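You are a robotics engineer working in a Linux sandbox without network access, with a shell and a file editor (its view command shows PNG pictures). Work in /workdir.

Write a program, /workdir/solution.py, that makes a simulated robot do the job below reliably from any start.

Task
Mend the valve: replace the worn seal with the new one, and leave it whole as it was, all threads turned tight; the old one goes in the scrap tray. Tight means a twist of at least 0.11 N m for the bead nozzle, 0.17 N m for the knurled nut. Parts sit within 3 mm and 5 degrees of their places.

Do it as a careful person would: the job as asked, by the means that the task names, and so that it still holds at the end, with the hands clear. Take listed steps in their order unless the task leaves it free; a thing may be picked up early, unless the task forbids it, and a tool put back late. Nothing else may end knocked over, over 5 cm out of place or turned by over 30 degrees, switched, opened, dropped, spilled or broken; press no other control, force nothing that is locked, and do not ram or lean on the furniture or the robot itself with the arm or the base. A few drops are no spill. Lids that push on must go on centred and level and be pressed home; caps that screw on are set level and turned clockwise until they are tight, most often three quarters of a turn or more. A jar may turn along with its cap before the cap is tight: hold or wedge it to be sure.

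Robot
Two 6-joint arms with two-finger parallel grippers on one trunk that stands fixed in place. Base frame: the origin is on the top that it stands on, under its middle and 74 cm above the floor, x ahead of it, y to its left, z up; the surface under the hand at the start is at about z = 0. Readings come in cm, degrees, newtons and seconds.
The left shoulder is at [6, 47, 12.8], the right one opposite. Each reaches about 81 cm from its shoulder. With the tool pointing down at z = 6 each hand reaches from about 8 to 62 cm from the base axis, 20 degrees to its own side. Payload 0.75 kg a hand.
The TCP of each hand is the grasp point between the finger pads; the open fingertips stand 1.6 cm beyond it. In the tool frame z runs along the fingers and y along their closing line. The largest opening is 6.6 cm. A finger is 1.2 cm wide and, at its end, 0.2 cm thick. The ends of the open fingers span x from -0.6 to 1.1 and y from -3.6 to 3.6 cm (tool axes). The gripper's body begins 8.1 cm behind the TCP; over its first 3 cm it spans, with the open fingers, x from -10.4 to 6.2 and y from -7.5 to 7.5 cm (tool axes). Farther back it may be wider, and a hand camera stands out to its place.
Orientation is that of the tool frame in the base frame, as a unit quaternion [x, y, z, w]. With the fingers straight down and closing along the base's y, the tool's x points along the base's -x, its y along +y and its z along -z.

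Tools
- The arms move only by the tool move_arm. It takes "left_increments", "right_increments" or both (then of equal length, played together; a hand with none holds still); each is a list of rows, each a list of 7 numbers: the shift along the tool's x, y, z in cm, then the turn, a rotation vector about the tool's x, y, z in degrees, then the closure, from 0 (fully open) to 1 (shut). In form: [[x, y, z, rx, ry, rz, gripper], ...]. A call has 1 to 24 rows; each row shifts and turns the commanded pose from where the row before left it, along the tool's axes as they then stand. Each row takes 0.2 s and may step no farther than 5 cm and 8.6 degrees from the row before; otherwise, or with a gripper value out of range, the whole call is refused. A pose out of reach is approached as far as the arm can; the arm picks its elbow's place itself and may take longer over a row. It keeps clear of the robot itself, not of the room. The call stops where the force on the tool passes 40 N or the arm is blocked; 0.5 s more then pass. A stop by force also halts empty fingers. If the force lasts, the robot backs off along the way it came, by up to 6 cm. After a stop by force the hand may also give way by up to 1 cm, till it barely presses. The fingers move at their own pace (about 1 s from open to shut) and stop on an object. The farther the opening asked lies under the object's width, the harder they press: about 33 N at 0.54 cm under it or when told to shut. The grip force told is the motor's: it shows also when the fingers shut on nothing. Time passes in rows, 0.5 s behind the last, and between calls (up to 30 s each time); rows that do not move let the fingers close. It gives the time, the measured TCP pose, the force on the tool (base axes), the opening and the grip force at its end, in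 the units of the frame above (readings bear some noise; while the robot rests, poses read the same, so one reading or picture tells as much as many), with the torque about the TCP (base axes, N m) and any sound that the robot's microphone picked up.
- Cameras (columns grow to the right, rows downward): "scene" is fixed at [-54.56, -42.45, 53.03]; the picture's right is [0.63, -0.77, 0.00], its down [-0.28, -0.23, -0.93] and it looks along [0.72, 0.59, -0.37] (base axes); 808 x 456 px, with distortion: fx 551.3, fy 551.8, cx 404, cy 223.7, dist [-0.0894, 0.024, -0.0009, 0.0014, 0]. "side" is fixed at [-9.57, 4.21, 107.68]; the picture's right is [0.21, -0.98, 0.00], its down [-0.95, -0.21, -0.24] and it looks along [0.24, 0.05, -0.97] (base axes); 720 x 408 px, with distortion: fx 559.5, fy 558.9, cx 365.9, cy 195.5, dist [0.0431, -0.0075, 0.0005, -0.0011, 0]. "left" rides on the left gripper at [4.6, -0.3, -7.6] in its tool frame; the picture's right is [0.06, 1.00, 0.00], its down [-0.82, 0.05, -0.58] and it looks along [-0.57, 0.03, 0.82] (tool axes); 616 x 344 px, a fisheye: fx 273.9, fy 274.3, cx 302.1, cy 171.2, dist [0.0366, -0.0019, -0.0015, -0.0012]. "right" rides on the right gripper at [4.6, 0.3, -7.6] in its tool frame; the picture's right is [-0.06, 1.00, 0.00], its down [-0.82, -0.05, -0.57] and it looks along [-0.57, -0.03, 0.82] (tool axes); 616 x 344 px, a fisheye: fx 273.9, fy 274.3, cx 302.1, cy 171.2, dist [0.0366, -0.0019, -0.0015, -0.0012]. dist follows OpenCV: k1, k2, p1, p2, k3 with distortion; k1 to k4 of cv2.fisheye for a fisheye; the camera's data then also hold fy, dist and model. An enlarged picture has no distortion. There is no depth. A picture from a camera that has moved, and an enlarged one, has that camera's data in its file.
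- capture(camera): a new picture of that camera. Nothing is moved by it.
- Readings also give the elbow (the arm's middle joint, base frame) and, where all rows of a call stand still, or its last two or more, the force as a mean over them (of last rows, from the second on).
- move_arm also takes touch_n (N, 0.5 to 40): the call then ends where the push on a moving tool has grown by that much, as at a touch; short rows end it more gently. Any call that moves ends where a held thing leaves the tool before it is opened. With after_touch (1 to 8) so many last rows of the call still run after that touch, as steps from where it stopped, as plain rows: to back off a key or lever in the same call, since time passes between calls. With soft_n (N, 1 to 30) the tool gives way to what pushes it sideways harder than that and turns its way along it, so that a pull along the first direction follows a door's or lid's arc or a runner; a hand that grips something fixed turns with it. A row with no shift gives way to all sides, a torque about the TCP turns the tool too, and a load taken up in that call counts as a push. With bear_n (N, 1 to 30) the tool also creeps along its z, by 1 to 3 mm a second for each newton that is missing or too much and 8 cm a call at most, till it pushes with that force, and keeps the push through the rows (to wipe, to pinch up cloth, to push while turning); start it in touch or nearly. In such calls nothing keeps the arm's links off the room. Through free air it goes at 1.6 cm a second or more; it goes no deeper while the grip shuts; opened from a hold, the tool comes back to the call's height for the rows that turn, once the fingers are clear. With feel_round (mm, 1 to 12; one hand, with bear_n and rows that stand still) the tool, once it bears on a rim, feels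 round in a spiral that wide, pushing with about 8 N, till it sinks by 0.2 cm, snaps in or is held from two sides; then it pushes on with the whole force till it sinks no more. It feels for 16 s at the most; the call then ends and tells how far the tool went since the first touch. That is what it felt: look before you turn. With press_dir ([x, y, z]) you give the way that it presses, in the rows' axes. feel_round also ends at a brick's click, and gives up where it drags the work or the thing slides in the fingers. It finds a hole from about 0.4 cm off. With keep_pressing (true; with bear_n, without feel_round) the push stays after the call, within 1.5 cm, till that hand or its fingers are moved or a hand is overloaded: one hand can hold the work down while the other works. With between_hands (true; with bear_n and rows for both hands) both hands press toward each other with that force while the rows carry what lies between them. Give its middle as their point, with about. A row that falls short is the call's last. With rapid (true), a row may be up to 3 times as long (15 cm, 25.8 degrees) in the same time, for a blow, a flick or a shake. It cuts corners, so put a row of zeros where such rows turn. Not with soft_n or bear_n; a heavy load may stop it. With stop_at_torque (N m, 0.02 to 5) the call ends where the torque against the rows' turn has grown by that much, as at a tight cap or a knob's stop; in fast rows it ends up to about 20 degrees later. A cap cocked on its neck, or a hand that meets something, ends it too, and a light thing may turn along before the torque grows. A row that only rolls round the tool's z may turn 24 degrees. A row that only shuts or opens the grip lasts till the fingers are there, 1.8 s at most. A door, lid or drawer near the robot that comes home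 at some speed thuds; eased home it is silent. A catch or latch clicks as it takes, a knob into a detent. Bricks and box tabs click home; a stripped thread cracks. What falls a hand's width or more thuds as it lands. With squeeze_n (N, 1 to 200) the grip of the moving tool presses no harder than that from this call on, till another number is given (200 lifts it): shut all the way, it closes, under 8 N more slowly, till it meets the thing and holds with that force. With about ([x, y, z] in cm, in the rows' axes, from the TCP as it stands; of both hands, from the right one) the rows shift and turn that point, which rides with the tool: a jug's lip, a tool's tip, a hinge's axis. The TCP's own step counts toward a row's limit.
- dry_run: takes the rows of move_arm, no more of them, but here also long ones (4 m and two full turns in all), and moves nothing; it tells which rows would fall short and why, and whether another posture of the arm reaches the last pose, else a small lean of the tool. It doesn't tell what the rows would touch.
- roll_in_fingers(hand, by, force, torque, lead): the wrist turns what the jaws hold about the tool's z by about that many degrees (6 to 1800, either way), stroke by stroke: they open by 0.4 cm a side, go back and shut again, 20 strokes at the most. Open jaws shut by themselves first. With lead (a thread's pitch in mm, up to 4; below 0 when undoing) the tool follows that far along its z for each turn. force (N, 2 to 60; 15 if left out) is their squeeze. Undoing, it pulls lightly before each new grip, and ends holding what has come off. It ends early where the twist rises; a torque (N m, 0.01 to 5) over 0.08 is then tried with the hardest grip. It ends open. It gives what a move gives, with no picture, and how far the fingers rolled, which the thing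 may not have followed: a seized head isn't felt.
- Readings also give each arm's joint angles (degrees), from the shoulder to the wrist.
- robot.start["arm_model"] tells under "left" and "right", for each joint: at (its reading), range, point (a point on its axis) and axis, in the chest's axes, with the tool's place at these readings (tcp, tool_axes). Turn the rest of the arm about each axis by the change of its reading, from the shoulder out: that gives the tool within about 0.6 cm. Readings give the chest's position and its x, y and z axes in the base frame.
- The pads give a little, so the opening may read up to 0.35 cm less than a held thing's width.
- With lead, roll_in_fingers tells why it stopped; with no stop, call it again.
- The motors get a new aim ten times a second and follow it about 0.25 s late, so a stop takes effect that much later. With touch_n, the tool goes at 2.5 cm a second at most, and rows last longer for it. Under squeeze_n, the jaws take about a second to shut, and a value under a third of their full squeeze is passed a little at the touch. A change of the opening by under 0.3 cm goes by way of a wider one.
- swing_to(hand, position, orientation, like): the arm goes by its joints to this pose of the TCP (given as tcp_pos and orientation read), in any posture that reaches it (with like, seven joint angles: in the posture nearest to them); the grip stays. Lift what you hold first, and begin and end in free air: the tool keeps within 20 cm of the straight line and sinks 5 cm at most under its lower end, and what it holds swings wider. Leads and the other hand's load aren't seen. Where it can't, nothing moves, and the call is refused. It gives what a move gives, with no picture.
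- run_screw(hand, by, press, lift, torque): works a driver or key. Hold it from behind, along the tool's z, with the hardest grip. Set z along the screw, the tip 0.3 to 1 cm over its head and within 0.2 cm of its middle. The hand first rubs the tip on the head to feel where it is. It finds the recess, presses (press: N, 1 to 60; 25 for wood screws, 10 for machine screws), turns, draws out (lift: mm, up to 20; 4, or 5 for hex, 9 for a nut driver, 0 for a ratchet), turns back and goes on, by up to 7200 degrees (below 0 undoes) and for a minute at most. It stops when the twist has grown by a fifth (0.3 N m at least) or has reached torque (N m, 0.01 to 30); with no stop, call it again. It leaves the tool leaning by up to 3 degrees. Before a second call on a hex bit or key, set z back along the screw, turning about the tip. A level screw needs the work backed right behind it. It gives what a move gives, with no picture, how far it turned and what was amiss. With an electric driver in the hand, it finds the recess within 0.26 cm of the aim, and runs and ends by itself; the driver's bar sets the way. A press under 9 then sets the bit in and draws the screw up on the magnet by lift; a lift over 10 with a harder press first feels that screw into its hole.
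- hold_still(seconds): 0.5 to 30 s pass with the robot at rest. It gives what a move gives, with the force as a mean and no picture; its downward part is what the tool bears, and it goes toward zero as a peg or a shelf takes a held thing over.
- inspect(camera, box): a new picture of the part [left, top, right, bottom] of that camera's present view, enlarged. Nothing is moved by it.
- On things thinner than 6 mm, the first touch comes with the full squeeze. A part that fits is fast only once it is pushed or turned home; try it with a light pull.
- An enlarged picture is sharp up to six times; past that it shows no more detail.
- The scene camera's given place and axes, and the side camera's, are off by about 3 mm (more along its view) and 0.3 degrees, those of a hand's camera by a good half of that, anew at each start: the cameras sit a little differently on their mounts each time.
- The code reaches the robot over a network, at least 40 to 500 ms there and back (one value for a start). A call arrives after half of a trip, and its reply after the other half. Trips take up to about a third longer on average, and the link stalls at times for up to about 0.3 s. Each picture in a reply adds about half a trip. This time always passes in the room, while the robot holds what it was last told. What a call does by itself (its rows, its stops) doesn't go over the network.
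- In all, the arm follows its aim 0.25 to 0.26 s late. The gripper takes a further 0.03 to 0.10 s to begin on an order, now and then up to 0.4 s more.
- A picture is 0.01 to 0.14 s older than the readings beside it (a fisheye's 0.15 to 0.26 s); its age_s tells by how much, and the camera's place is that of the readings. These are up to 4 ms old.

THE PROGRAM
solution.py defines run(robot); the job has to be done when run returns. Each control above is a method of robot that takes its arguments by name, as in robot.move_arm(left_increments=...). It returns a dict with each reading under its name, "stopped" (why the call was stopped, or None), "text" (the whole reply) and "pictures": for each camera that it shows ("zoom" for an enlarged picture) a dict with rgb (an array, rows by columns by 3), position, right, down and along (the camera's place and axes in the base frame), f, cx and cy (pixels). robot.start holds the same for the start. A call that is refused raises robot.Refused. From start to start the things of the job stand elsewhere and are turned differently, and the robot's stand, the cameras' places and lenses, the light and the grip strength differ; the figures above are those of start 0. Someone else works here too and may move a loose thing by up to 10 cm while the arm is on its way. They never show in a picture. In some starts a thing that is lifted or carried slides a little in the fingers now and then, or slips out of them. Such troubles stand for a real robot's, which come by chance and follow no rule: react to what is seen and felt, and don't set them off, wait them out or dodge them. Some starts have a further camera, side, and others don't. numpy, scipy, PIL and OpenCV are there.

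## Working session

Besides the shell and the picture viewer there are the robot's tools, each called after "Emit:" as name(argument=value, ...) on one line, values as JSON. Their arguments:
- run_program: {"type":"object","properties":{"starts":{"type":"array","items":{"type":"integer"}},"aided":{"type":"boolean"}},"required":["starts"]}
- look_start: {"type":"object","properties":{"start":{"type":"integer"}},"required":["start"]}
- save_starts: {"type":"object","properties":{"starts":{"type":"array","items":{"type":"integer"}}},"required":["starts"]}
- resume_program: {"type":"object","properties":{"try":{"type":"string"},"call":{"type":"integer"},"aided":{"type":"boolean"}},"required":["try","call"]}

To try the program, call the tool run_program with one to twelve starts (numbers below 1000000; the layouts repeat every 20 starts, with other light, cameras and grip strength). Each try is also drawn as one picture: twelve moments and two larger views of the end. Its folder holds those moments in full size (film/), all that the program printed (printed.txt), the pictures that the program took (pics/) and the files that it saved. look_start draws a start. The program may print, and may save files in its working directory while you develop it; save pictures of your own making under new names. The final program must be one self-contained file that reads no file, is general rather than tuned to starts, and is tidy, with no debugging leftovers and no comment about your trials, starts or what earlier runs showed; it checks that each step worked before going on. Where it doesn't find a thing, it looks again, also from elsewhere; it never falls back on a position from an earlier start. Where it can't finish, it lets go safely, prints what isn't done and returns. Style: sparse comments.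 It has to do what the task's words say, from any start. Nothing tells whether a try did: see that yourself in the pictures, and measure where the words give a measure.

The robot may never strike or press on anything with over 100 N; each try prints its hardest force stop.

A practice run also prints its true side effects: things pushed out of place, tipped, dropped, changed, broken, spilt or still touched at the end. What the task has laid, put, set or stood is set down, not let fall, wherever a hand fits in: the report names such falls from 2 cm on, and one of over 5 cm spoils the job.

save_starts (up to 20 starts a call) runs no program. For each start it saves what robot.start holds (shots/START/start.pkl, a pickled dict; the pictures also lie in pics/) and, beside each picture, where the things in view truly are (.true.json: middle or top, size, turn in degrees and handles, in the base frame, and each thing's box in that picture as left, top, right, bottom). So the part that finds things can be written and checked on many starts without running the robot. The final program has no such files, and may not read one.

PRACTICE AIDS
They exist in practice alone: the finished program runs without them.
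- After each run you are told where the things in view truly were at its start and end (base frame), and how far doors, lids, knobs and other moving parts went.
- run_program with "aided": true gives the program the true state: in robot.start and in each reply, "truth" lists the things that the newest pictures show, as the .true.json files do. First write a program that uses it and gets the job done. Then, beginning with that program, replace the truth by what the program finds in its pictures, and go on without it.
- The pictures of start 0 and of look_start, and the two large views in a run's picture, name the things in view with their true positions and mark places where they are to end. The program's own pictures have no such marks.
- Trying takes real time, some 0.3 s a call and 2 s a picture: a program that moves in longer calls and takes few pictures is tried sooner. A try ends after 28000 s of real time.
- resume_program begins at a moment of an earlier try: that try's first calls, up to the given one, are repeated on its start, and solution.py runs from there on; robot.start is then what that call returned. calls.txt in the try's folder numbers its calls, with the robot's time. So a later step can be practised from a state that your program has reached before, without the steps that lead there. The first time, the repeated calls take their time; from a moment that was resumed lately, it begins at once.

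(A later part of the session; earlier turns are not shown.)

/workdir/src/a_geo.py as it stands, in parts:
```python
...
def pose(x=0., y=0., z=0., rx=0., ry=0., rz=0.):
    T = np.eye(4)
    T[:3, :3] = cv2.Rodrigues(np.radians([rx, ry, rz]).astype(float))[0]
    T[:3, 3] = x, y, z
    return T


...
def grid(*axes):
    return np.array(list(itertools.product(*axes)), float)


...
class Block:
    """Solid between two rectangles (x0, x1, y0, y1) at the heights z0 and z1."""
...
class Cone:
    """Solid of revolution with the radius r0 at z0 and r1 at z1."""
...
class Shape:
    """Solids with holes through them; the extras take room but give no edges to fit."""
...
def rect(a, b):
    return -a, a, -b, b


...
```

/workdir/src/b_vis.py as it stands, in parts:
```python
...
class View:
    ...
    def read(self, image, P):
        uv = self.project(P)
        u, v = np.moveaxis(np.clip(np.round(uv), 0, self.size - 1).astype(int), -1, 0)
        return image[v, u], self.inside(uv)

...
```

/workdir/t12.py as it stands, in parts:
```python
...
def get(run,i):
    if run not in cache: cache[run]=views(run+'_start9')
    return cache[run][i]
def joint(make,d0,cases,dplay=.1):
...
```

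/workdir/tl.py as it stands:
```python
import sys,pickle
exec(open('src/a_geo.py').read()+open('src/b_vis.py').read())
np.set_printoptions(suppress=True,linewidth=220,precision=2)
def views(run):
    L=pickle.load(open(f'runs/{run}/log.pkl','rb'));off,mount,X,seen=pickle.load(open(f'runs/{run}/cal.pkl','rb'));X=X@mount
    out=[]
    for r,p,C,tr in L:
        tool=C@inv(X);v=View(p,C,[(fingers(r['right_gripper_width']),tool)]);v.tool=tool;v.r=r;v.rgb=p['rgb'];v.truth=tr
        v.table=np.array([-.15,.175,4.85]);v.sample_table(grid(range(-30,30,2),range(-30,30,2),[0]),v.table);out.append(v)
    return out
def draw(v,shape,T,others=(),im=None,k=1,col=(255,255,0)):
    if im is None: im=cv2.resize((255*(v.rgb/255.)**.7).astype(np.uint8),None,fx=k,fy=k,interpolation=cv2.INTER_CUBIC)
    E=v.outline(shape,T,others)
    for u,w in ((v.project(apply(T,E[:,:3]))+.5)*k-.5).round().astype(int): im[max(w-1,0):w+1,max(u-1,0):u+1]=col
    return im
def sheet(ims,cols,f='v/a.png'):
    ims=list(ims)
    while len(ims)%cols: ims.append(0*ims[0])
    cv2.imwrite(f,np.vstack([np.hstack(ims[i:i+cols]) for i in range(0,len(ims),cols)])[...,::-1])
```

View /workdir/v/a.png

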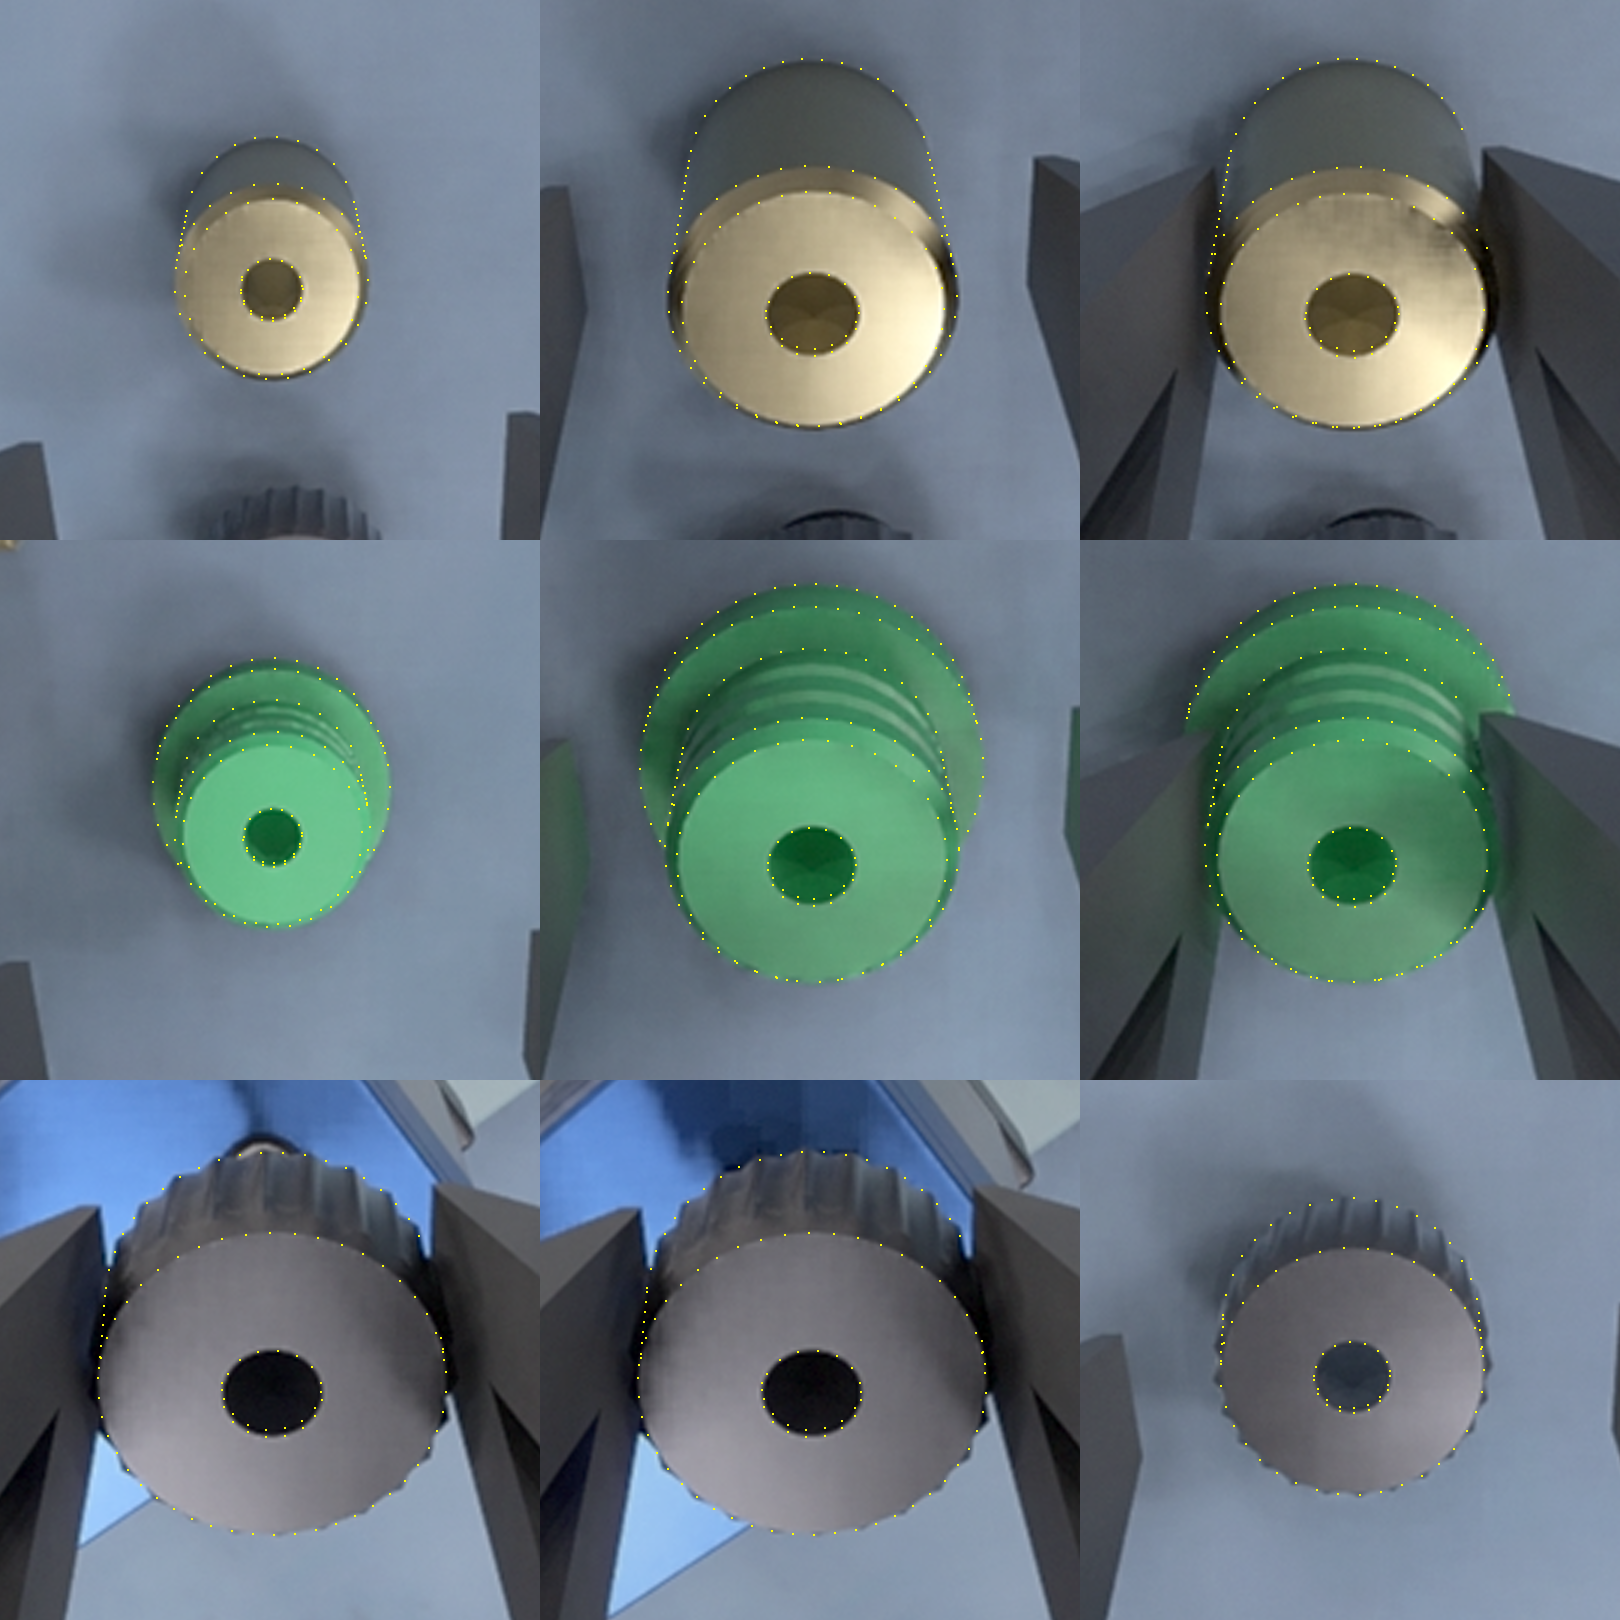

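```bash
cd /workdir && cat > t13.py <<'E'
__name__='x'
exec(open('t12.py').read())
def P(x,y,z): return pose(x,y,z)
ims=joint(lambda d:Shape([Block(0,d[0],rect(d[1],d[2]))],[Cone(0,d[0],d[3])]+[Cone(0,d[0],d[4],y=y) for y in(-4.6,4.6)]),[3.2,1.98,5.8,1.1,.42],
   [('014',0,P(2.0,-19.3,0)),('014',1,P(2.0,-19.3,0)),('014',2,P(2,-19.3,0)),('012',8,P(2,-19.3,0)),('014',3,P(2,-19.4,16.2)),('014',6,P(0,0,12)),('013',13,P(2,-19.3,0)),('018',0,P(0,0,7))])[:3]
ims+=joint(lambda d:Shape([Block(0,d[0],rect(d[1],d[2])),Cone(d[0],d[4],d[5]),Cone(d[4],d[6],d[5],d[7]),Cone(d[6],d[8],d[7],d[9])],[Cone(0,d[0],d[3],y=y) for y in(-4.6,4.6)]),[1.8,1.98,5.8,.4,3.3,1.04,3.6,.75,6.8,.33],
   [('019',2,P(7.3,-19.4,0)),('019',3,P(7.3,-19.4,0)),('019',4,P(7.3,-19.4,0)),('011',4,P(7.2,-19.4,0)),('019',5,P(7.2,-19.2,16.6)),('019',8,P(-.15,.2,13.25)),('010',5,P(0,0,10.2)),('010',3,P(0,0,10.2))])[:3]
def stand(d): return Shape([Block(0,d[0],rect(d[1],d[2])),Cone(d[0],d[3],2.73),Block(d[3],7,rect(d[4],d[5])),Cone(7,10.6,.25)]
    + [Cone(d[0],d[0]+.1,d[6],x=x,y=y) for x, y in grid((-d[7],d[7]),(-d[8],d[8]))]
    + [c for y in (-STUD, STUD) for c in (Cone(7,d[9],d[10], y=y), Cone(d[9],d[11],d[10],d[12], y=y))])
ims+=joint(stand,[.82,4.96,8.47,5.66,2.87,5.76,.68,3.81,7.31,13.15,.3,13.3,.19],[('012',9,P(0,0,0)),('012',10,P(0,0,0)),('012',11,P(0,0,0)),('013',12,P(0,0,0))])[:3]
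sheet(ims,3)
E
python3 t13.py
```

```text
dims [3.099, 1.976, 5.778, 1.09, 0.403]
('014', 0) [ 0.03  0.01  0.01  0.02 -0.96 -0.39] [  2.13 -19.34   0.01   0.02  -0.96  -0.39] 0.76
('014', 1) [ 0.03  0.02  0.05  0.06 -1.18 -0.36] [  2.08 -19.28   0.05   0.06  -1.18  -0.36] 0.75
('014', 2) [ 0.02  0.03  0.01  0.6  -0.27 -0.42] [  2.02 -19.27   0.01   0.6   -0.27  -0.42] 0.74
('012', 8) [ 0.02 -0.    0.03  0.29 -0.7  -0.11] [  2.02 -19.2    0.03   0.29  -0.7   -0.11] 0.74
('014', 3) [ 0.02  0.02  0.02 -0.5  -0.41 -0.34] [  2.02 -19.38  16.22  -0.5   -0.41  -0.34] 0.73
('014', 6) [-0.04 -0.01  0.09  0.16  0.27  0.13] [-0.04 -0.01 12.09  0.16  0.27  0.13] 0.76
('013', 13) [ 0.    0.05 -0.01  0.39 -0.37 -0.38] [  2.2  -19.4   -0.01   0.39  -0.37  -0.38] 0.83
('018', 0) [-0.02 -0.02  0.15 -0.02  0.08 -0.08] [-0.07 -0.07  7.15 -0.02  0.08 -0.08] 0.71
dims [1.708, 1.984, 5.798, 0.396, 3.243, 1.046, 3.464, 0.797, 6.772, 0.353]
('019', 2) [ 0.02  0.05 -0.09  0.06 -0.06 -1.29] [  7.37 -19.35  -0.09   0.06  -0.06  -1.29] 0.81
('019', 3) [ 0.02  0.05 -0.01 -0.17 -0.07 -1.03] [  7.27 -19.35  -0.01  -0.17  -0.07  -1.03] 0.69
('019', 4) [ 0.02  0.03  0.01 -0.31 -0.71 -0.75] [  7.37 -19.37   0.01  -0.31  -0.71  -0.75] 0.63
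('011', 4) [-0.02  0.04 -0.06  0.    0.09 -0.02] [  6.93 -19.26  -0.06   0.     0.09  -0.02] 0.78
('019', 5) [-0.02  0.02  0.1   0.17  1.32 -0.34] [  7.23 -19.23  16.7    0.17   1.32  -0.34] 0.79
('019', 8) [-0.02  0.02  0.08 -0.18  0.24 -0.03] [-0.17  0.22 13.33 -0.18  0.24 -0.03] 0.77
('010', 5) [ 0.02  0.02  0.11 -0.02  0.06 -0.13] [-0.08  0.02 10.31 -0.02  0.06 -0.13] 0.78
('010', 3) [ 0.01 -0.   -0.01 -0.28 -0.17 -0.36] [-0.04 -0.   10.19 -0.28 -0.17 -0.36] 0.77
dims [0.97, 4.937, 8.431, 5.476, 2.84, 5.764, 0.701, 3.808, 7.302, 13.082, 0.295, 13.231, 0.191]
('012', 9) [ 0.02  0.01 -0.    0.1  -0.02 -0.02] [ 0.02 -0.04 -0.    0.1  -0.02 -0.02] 0.76
('012', 10) [-0.04 -0.    0.03 -0.11  0.06  0.16] [-0.04 -0.    0.03 -0.11  0.06  0.16] 0.73
('012', 11) [ 0.02 -0.01  0.03 -0.06 -0.1   0.  ] [-0.08 -0.01  0.03 -0.06 -0.1   0.  ] 0.77
('013', 12) [ 0.02  0.01  0.02  0.08 -0.06 -0.05] [-0.03  0.01  0.02  0.08 -0.06 -0.05] 0.76
```

View /workdir/v/a.png

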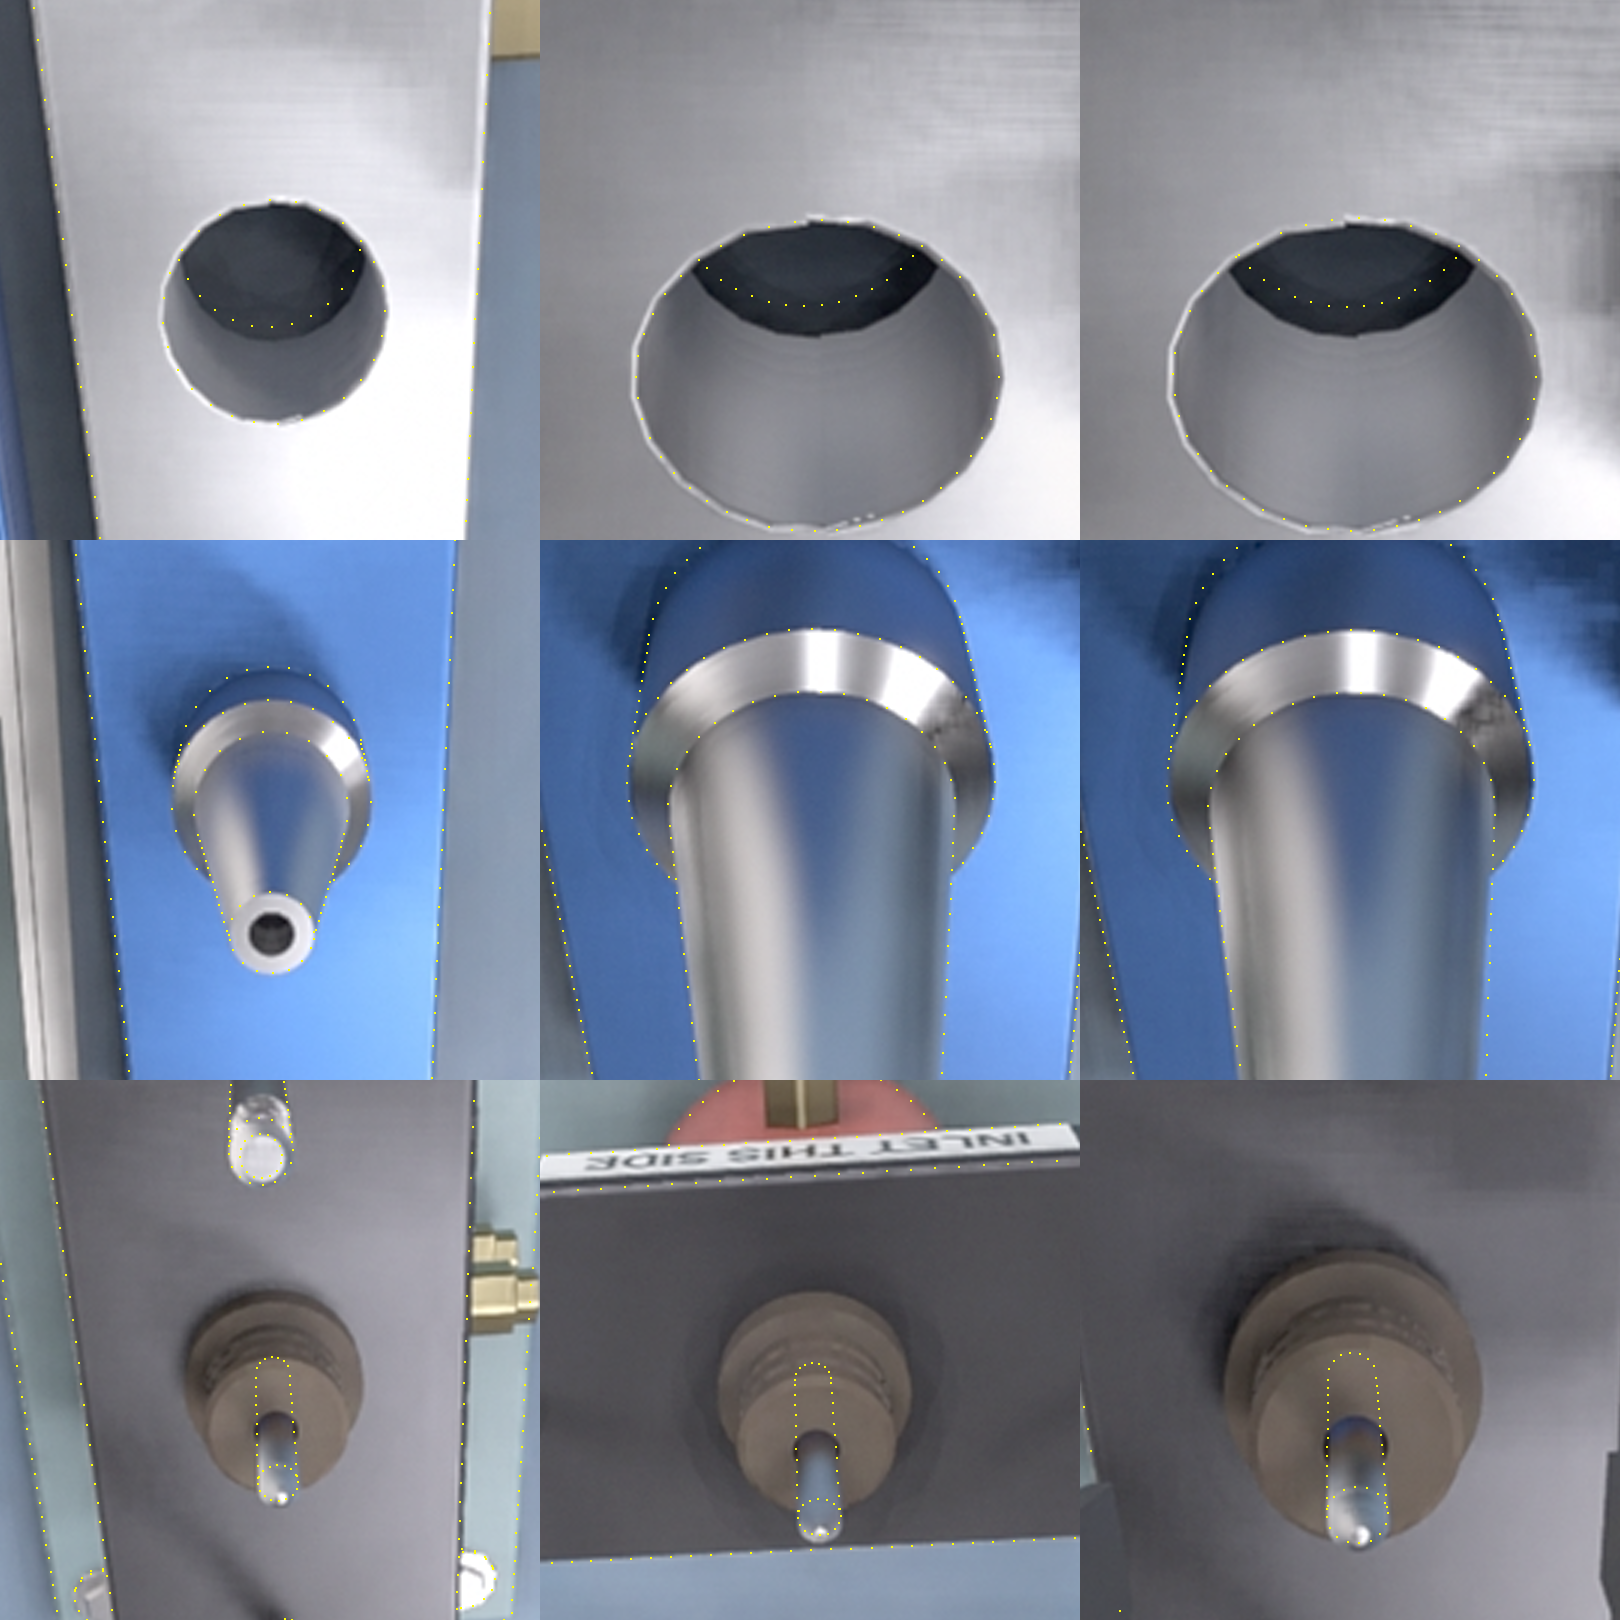

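```bash
cd /workdir && cat > t13.py <<'E'
__name__='x'
exec(open('t12.py').read())
def P(x,y,z): return pose(x,y,z)
ims=joint(lambda d:Shape([Block(0,3.2,rect(d[1],d[2]))],[Cone(d[0],3.2,d[3])]+[Cone(0,3.2,d[4],y=y) for y in(-4.6,4.6)]),[.7,1.98,5.8,1.1,.42],
   [('014',0,P(2.0,-19.3,0)),('014',1,P(2.0,-19.3,0)),('014',2,P(2,-19.3,0)),('012',8,P(2,-19.3,0)),('014',3,P(2,-19.4,16.2)),('014',6,P(0,0,12)),('013',13,P(2,-19.3,0)),('018',0,P(0,0,7))])[:3]
ims+=joint(lambda d:Shape([Block(0,1.8,rect(d[1],d[2])),Cone(1.8,d[4],d[5]),Cone(d[4],d[6],d[5],d[7]),Cone(d[6],d[8],d[7],d[9])],[Cone(0,1.8,d[3],y=y) for y in(-4.6,4.6)]),[1.8,1.98,5.8,.4,3.3,1.04,3.55,.8,6.8,.35],
   [('019',2,P(7.3,-19.4,0)),('019',3,P(7.3,-19.4,0)),('019',4,P(7.3,-19.4,0)),('011',4,P(7.2,-19.4,0)),('019',5,P(7.2,-19.2,16.6)),('019',8,P(-.15,.2,13.25)),('010',5,P(0,0,10.2)),('010',3,P(0,0,10.2))])[:3]
def stand(d): return Shape([Block(0,d[0],rect(d[1],d[2])),Cone(d[0],d[3],2.73),Block(d[3],7,rect(d[4],d[5])),Cone(7,10.6,.25)]
    + [Cone(d[0],d[0]+.1,d[6],x=x,y=y) for x, y in grid((-d[7],d[7]),(-d[8],d[8]))]
    + [c for y in (-STUD, STUD) for c in (Cone(7,d[9],d[10], y=y), Cone(d[9],d[11],d[10],d[12], y=y))])
joint(stand,[1,4.96,8.47,5.5,2.87,5.76,.7,3.8,7.3,13.15,.3,13.3,.19],[('012',9,P(0,0,0)),('012',10,P(0,0,0)),('012',11,P(0,0,0)),('013',12,P(0,0,0))])[:3]
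sheet([draw(get(*c),stand([.97,4.95,8.45,5.5,2.86,5.77,.7,3.8,7.3,13.1,.3,13.25,.19]),np.eye(4),k=1.5) for c in (('012',9),('012',10),('012',11),('013',12))],2)
E
python3 t13.py
```

```text
dims [0.621, 1.972, 5.772, 1.088, 0.398]
('014', 0) [ 0.01  0.01 -0.07 -0.06 -0.67 -0.36] [  2.11 -19.34  -0.07  -0.06  -0.67  -0.36] 0.81
('014', 1) [ 0.02  0.01 -0.04 -0.1  -0.91 -0.34] [  2.07 -19.29  -0.04  -0.1   -0.91  -0.34] 0.77
('014', 2) [ 0.03  0.02 -0.04 -0.34 -0.39 -0.37] [  2.03 -19.33  -0.04  -0.34  -0.39  -0.37] 0.76
('012', 8) [ 0.   -0.02 -0.05 -0.09 -0.29 -0.09] [  2.   -19.22  -0.05  -0.09  -0.29  -0.09] 0.8
('014', 3) [ 0.    0.   -0.07 -0.74 -0.17 -0.32] [  2.   -19.4   16.13  -0.74  -0.17  -0.32] 0.76
('014', 6) [-0.05 -0.02 -0.    0.05  0.28  0.14] [-0.05 -0.02 12.    0.05  0.28  0.14] 0.79
('013', 13) [ 0.    0.02 -0.08 -0.07 -0.32 -0.39] [  2.2  -19.43  -0.08  -0.07  -0.32  -0.39] 0.84
('018', 0) [-0.01 -0.03  0.06 -0.12 -0.02 -0.09] [-0.06 -0.08  7.06 -0.12 -0.02 -0.09] 0.72
dims [1.8, 1.981, 5.791, 0.396, 3.315, 1.046, 3.535, 0.797, 6.845, 0.352]
('019', 2) [ 0.02  0.05 -0.17  0.02 -0.06 -1.3 ] [  7.37 -19.35  -0.17   0.02  -0.06  -1.3 ] 0.81
('019', 3) [ 0.02  0.04 -0.09 -0.25 -0.07 -1.02] [  7.27 -19.36  -0.09  -0.25  -0.07  -1.02] 0.69
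('019', 4) [ 0.03  0.02 -0.06 -0.46 -0.74 -0.75] [  7.38 -19.38  -0.06  -0.46  -0.74  -0.75] 0.62
('011', 4) [-0.02  0.04 -0.13 -0.08  0.09 -0.03] [  6.93 -19.26  -0.13  -0.08   0.09  -0.03] 0.78
('019', 5) [-0.03  0.02  0.03  0.06  1.41 -0.37] [  7.22 -19.23  16.63   0.06   1.41  -0.37] 0.79
('019', 8) [-0.02  0.02  0.   -0.28  0.27 -0.05] [-0.17  0.22 13.25 -0.28  0.27 -0.05] 0.78
('010', 5) [-0.03 -0.03  0.03 -0.02  0.04 -0.09] [-0.08  0.02 10.23 -0.02  0.04 -0.09] 0.77
('010', 3) [ 0.01 -0.01 -0.08 -0.3  -0.16 -0.35] [-0.04 -0.01 10.12 -0.3  -0.16 -0.35] 0.76
dims [0.996, 4.929, 8.424, 5.453, 2.837, 5.763, 0.701, 3.805, 7.298, 13.082, 0.295, 13.231, 0.191]
('012', 9) [ 0.02  0.01 -0.    0.08 -0.02 -0.02] [ 0.02 -0.04 -0.    0.08 -0.02 -0.02] 0.77
('012', 10) [-0.03 -0.    0.03 -0.11  0.04  0.17] [-0.03 -0.    0.03 -0.11  0.04  0.17] 0.72
('012', 11) [ 0.02 -0.01  0.03 -0.06 -0.1   0.  ] [-0.08 -0.01  0.03 -0.06 -0.1   0.  ] 0.77
('013', 12) [ 0.02  0.01  0.03  0.07 -0.07 -0.05] [-0.03  0.01  0.03  0.07 -0.07 -0.05] 0.76
```

View /workdir/v/a.png

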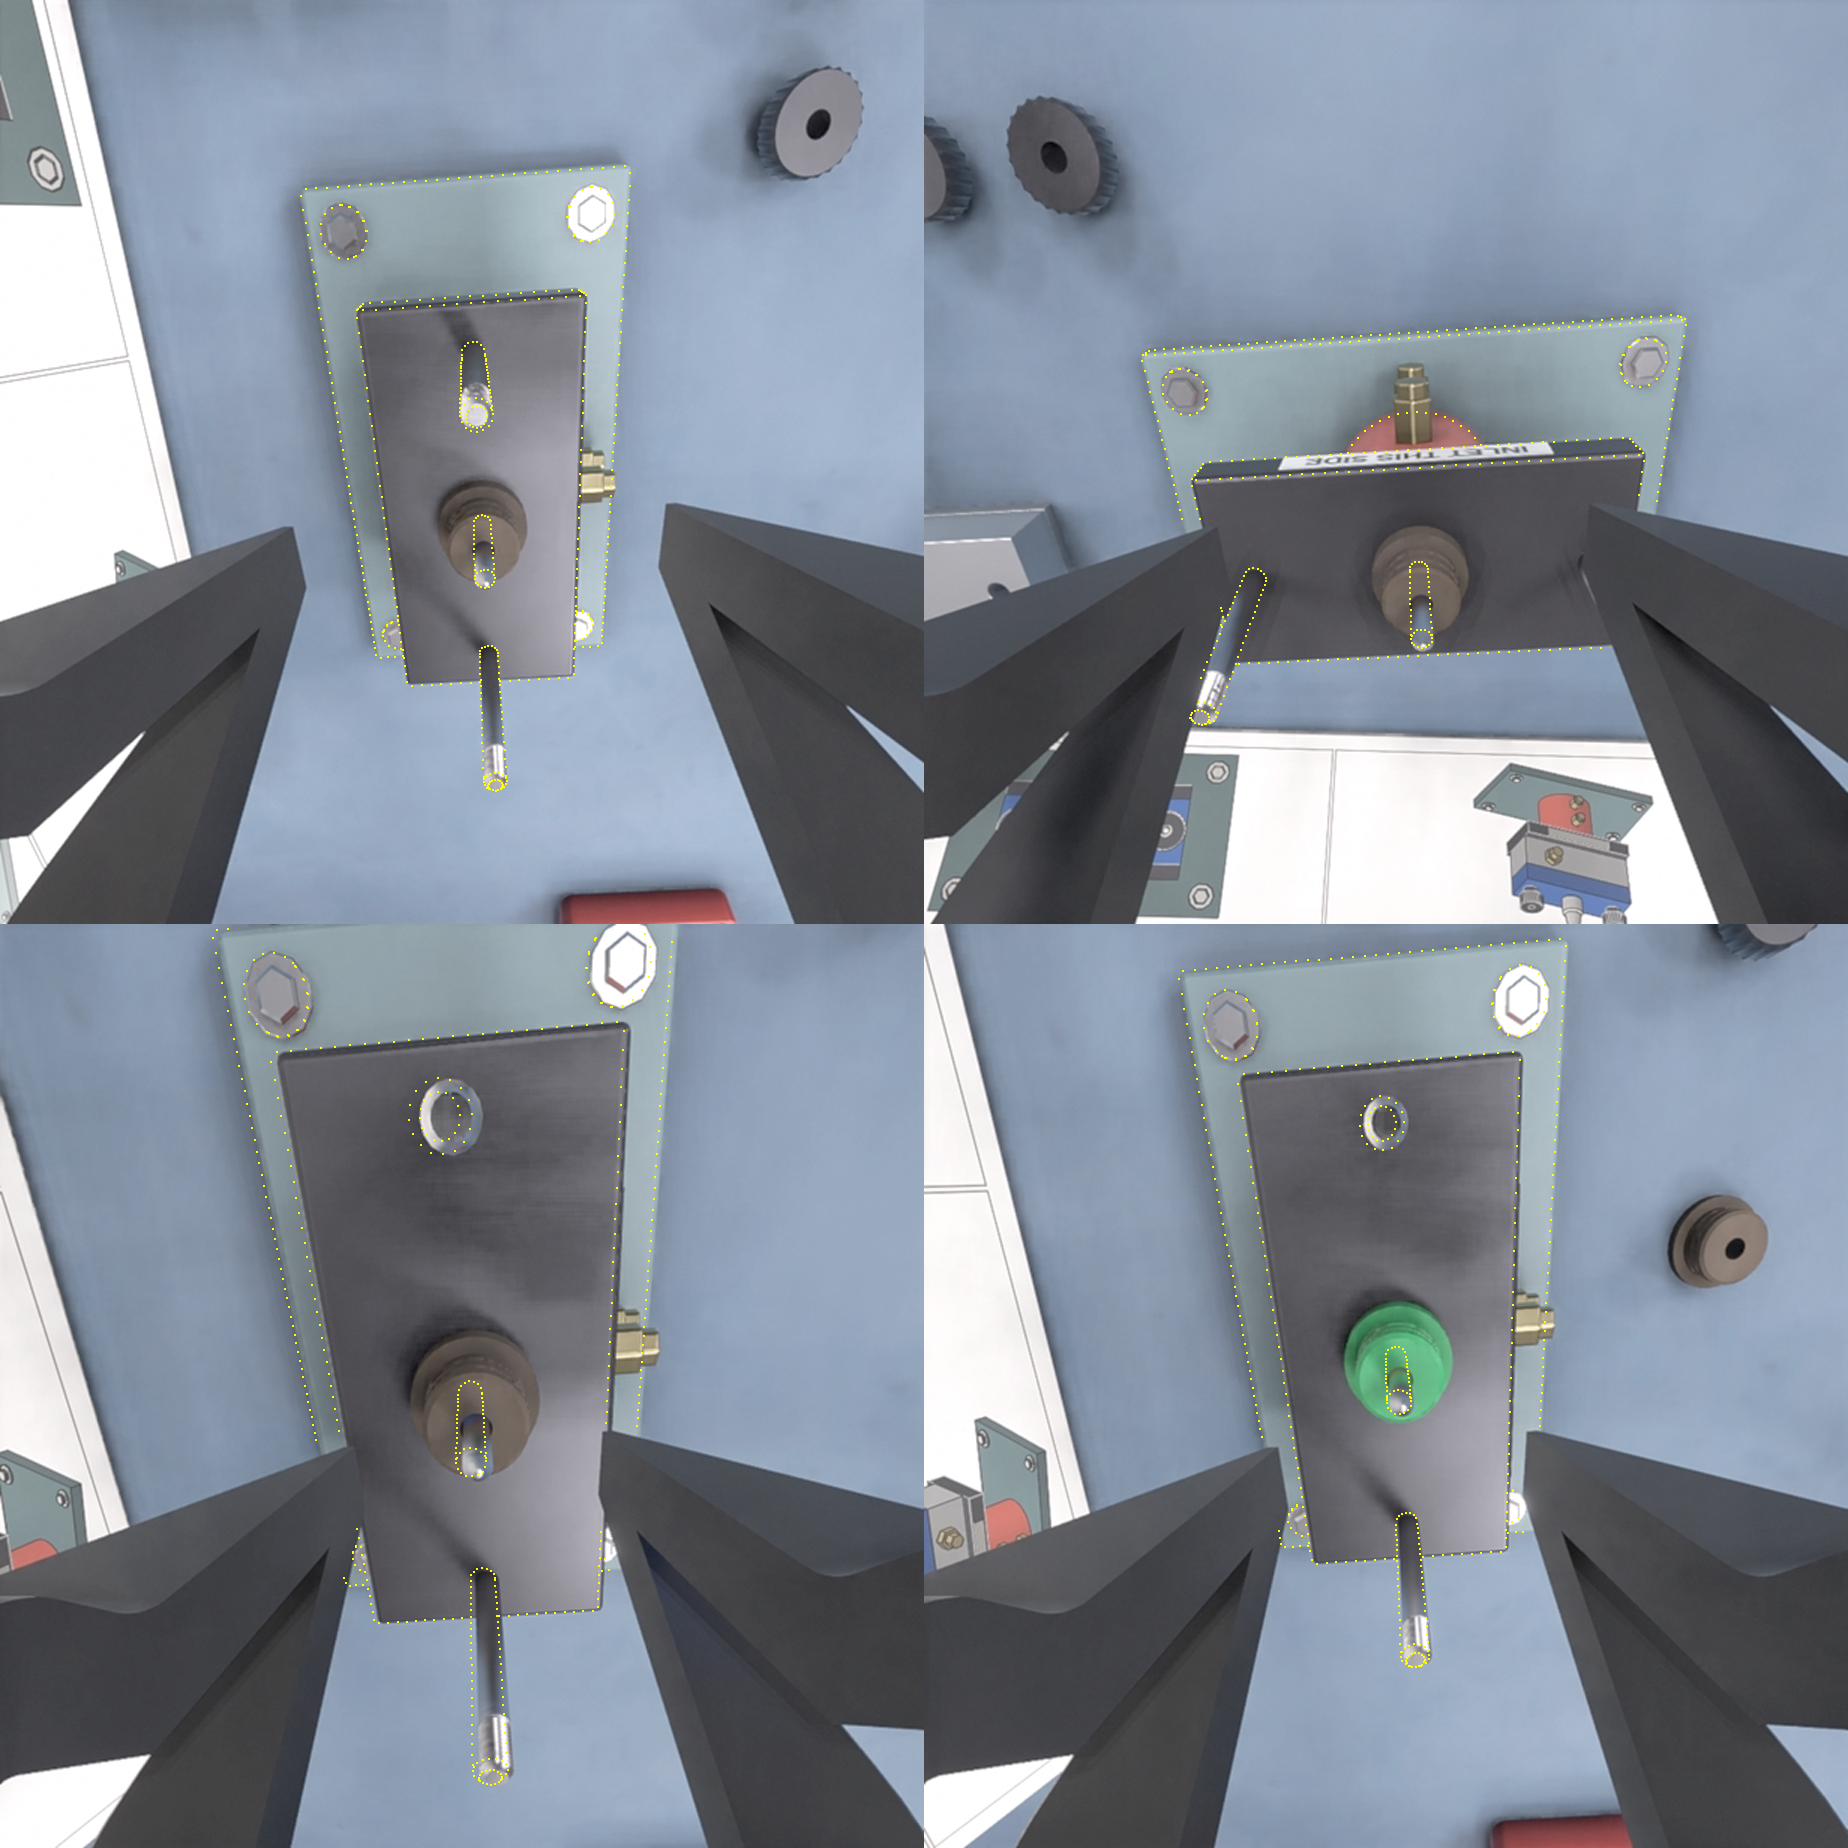

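```bash
cd /workdir && grep -h "stopped" runs/*/printed.txt | sed 's/[0-9.]\+/N/g' | sort | uniq -c | sort -rn | head -12; echo; sed -n 1,60p runs/018_start9/printed.txt | cut -c1-210; python3 - <<'E'
import pickle,numpy as np
for run in ('015','016','014'):
  try:
    L=pickle.load(open(f'runs/{run}_start9/log.pkl','rb'))
    for r,p,C,t in L[-3:]: print(run,{k:v for k,v in p.items() if k!='rgb'},r['right_orientation'],r['right_tcp_pos'])
  except Exception as e: print(e)
s=pickle.load(open('shots/9/start.pkl','rb'));print(s.keys());print(s['arm_model']['right']);print({k:v for k,v in s['pictures']['scene'].items() if k!='rgb'})
E
```

```text
     18   stopped: stopped in row N (right hand): the force on the tool changed by as much as was asked; the 
     16   stopped: stopped in row N (right hand): the arm was blocked (hand on something outside); the commanded pose is now the measured one
      3   stopped: stopped in row N (right hand): the force on the tool changed by as much as was asked; the commanded pose now lies on the row's line, as far along as the tool got
      2   stopped: stopped in row N (right hand): the held thing left the tool; the commanded pose is now the
      2   stopped: stopped in row N (right hand): the force on the tool passed its limit at N N (the readings are from after the stop); the commanded pose is now the measured one
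      1 roll t N pos [ N -N N] tilt [-N -N] yaw N F [-N, N, -N] M [-N, N, N] w N N | stops so far: N, the hardest at N N / fingers rolled: N / strokes: N / stopped: the jaws are shut, and hold nothing
      1 roll t N pos [ N -N N ] tilt [-N -N] yaw N F [-N, N, N] M [-N, N, N] w N N | stops so far: N, the hardest at N N / fingers rolled: N / strokes: N / stopped: the jaws are shut, and hold nothing
      1 roll t N pos [ N -N N ] tilt [-N -N] yaw N F [-N, -N, -N] M [-N, -N, N] w N N | stops so far: N, the hardest at N N / stopped: the force on the tool passed its limit at N N (the readings are from after the stop); the commanded pose is now the measured one / fingers rolled: -N / strokes: N
      1 pull t N pos [-N -N N] tilt [-N  N] yaw N F [N, N, N] M [-N, N, N] w N N | stopped in row N (right hand): the force on the tool changed by as much as was asked; the commanded pose now lies on the row's line, as far along as the tool got
      1 pull t N pos [ N -N N] tilt [-N  N ] yaw N F [-N, -N, -N] M [N, -N, N] w N N | stopped in row N (right hand): the force on the tool changed by as much as was asked; the commanded pose now lies on the row's line, as far along as the tool got
      1 pull t N pos [ N   -N N] tilt [ N -N ] yaw N F [-N, -N, N] M [-N, N, N] w N N | stopped in row N (right hand): the force on the tool changed by as much as was asked; the commanded pose now lies on the row's line, as far along as the tool got
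      1 dict_keys(['stopped', 'text', 'clock', 'left_tcp_pos', 'left_orientation', 'left_force', 'left_wrist_torque', 'left_gripper_width', 'left_grip_force', 'left_joint angles', 'left_elbow', 'right_tcp_pos', 'right_orientation', 'right_force', 'right_wrist_torque', 'right_gripper_width', 'right_grip_force', 'right_joint angles', 'right_elbow', "right joints allow a turn about the tool's z of", 'chest position', 'chest axes', 'truth', 'pictures'])

start t 645.1 pos [-0.17  0.23  9.42] tilt [-0.24 -0.24] yaw 89.9 F [-2.9, -3.4, 0.7] M [0.37, -0.1, 0.01] w 3.95 33.3 | 1.65 times; it has an f, cx and cy of its own
open t 647.5 pos [-0.15  0.17  9.25] tilt [-0.25 -0.55] yaw 89.6 F [-1.7, -2.7, -0.4] M [0.08, -0.02, 0.0] w 5.36 0.0 | 
  truth [('valve housing', (-0.8, 0.0, 8.6), -90.0, 0)]
  settle 2 [ 0.07 -0.02 -0.01  0.06 -0.06 -0.12]
seat t 665.1 pos [ -9.9  -17.16   2.72] tilt [ 0.04 -0.25] yaw 89.8 F [0.6, 0.6, 4.5] M [-0.1, -0.01, 0.05] w 1.94 13.4 | 
  settle 1 [ 0.   -0.02  0.12 -0.11 -0.17 -0.19]
over t 677.0 pos [-0.1   0.23 14.62] tilt [ 0.17 -0.11] yaw 89.8 F [0.9, 0.0, 2.1] M [-0.15, 0.04, 0.01] w 1.94 12.7 | 
  truth [('needle seat', (0.0, 0.0, 13.1), -91.0, 0)]
down t 681.1 pos [-0.06  0.32 14.19] tilt [ 0.09 -0.03] yaw 89.9 F [0.2, 0.3, 1.3] M [-0.09, 0.03, -0.01] w 1.94 12.6 | 
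down t 682.5 pos [-0.09  0.26 13.76] tilt [ 0.   -0.11] yaw 89.9 F [-0.3, -0.6, 0.6] M [-0.14, 0.01, 0.04] w 1.94 13.0 | 
down t 684.0 pos [-0.07  0.29 13.45] tilt [ 0.08 -0.03] yaw 89.9 F [-0.1, 0.5, 1.8] M [-0.12, 0.03, 0.03] w 1.94 13.3 | 
down t 685.5 pos [-0.06  0.26 13.  ] tilt [ 0.07 -0.03] yaw 90.0 F [-0.2, 0.6, 1.3] M [-0.11, 0.02, 0.02] w 1.94 12.8 | 
  stopped: stopped in row 3 (right hand): the force on the tool changed by as much as was asked; the 
down t 687.0 pos [-0.07  0.21 12.88] tilt [-0.09 -0.03] yaw 90.0 F [-0.1, -1.8, -1.4] M [0.11, -0.06, 0.03] w 1.94 13.3 | 
  truth [('needle seat', (0.0, 0.0, 11.4), -91.0, 1)]
015 {'position': array([25.83, -9.73, 22.18]), 'right': array([-0.9864,  0.1521,  0.0614]), 'down': array([0.1596, 0.8043, 0.5724]), 'along': array([ 0.0377,  0.5745, -0.8176]), 'f': 450.8, 'cx': 313.2, 'cy': 447.4, 'age_s': 0.231} [-0.673, 0.739, 0.023, -0.019] [26.02, -5.1, 14.51]
016 {'position': array([ 25.66, -10.06,  21.83]), 'right': array([-0.9871,  0.1518,  0.0501]), 'down': array([0.1506, 0.7789, 0.6088]), 'along': array([ 0.0534,  0.6085, -0.7917]), 'f': 450.8, 'cx': 313.2, 'cy': 447.4, 'age_s': 0.222} [-0.672, 0.739, 0.033, 0.001] [25.99, -5.11, 14.37]
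014 {'position': array([ 25.68, -10.  ,  27.19]), 'right': array([-0.9875,  0.1486,  0.0538]), 'down': array([0.1523, 0.8031, 0.5761]), 'along': array([ 0.0425,  0.577 , -0.8156]), 'f': 450.8, 'cx': 313.2, 'cy': 447.4, 'age_s': 0.222} [-0.675, 0.738, 0.021, -0.016] [25.92, -5.34, 19.57]
014 {'position': array([25.86, -9.76, 24.35]), 'right': array([-0.9866,  0.1524,  0.059 ]), 'down': array([0.1586, 0.8062, 0.5698]), 'along': array([ 0.0392,  0.5716, -0.8196]), 'f': 450.8, 'cx': 313.2, 'cy': 447.4, 'age_s': 0.233} [-0.673, 0.739, 0.021, -0.02] [26.06, -5.16, 16.69]
014 {'position': array([25.86, -9.78, 22.55]), 'right': array([-0.9863,  0.1521,  0.0632]), 'down': array([0.1609, 0.8069, 0.5683]), 'along': array([ 0.0355,  0.5707, -0.8204]), 'f': 450.8, 'cx': 313.2, 'cy': 447.4, 'age_s': 0.231} [-0.673, 0.739, 0.023, -0.022] [26.01, -5.21, 14.86]
dict_keys(['stopped', 'text', 'clock', 'left_tcp_pos', 'left_orientation', 'left_force', 'left_wrist_torque', 'left_gripper_width', 'left_grip_force', 'left_joint angles', 'left_elbow', 'right_tcp_pos', 'right_orientation', 'right_force', 'right_wrist_torque', 'right_gripper_width', 'right_grip_force', 'right_joint angles', 'right_elbow', 'chest position', 'chest axes', 'pictures', 'arm_model'])
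{'at': [49.2, 0.55, 0.0, 71.39, 0.15, 108.83, 48.9], 'range': [[-175.0, 175.0], [-104.0, 70.0], [0.0, 0.0], [2.0, 178.0], [-175.0, 175.0], [-105.0, 126.0], [-175.0, 175.0]], 'point': [[6.0, -47.0, -4.8], [6.0, -47.0, 0.0], [6.0, -47.0, 0.0], [10.08, -42.27, 29.94], [22.5, -27.88, 36.15], [28.72, -20.68, 39.25], [28.6, -20.77, 28.77]], 'axis': [[0.0, 0.0, 1.0], [-0.757, 0.6534, 0.0], [0.0, 0.0, 0.0], [-0.757, 0.6534, 0.0], [0.6212, 0.7197, 0.31], [-0.7575, 0.6528, 0.0026], [-0.0108, -0.0085, -0.9999]], 'slides': [False, False, False, False, False, False, False], 'tcp': [28.51, -20.85, 19.27], 'tool_axes': [[-0.9999, -0.0053, 0.01], [-0.0054, 1.0, -0.0085], [-0.01, -0.0085, -0.9999]]}
{'position': array([-47.1 , -48.87,  45.01]), 'right': array([ 0.6495, -0.7604,  0.    ]), 'down': array([-0.2103, -0.1796, -0.961 ]), 'along': array([ 0.7307,  0.6242, -0.2766]), 'f': 549.6, 'cx': 404.0, 'cy': 223.7, 'fy': 550.2, 'dist': array([-0.0894,  0.024 , -0.0009,  0.0014,  0.    ]), 'model': 'radial', 'age_s': 0.111}
```

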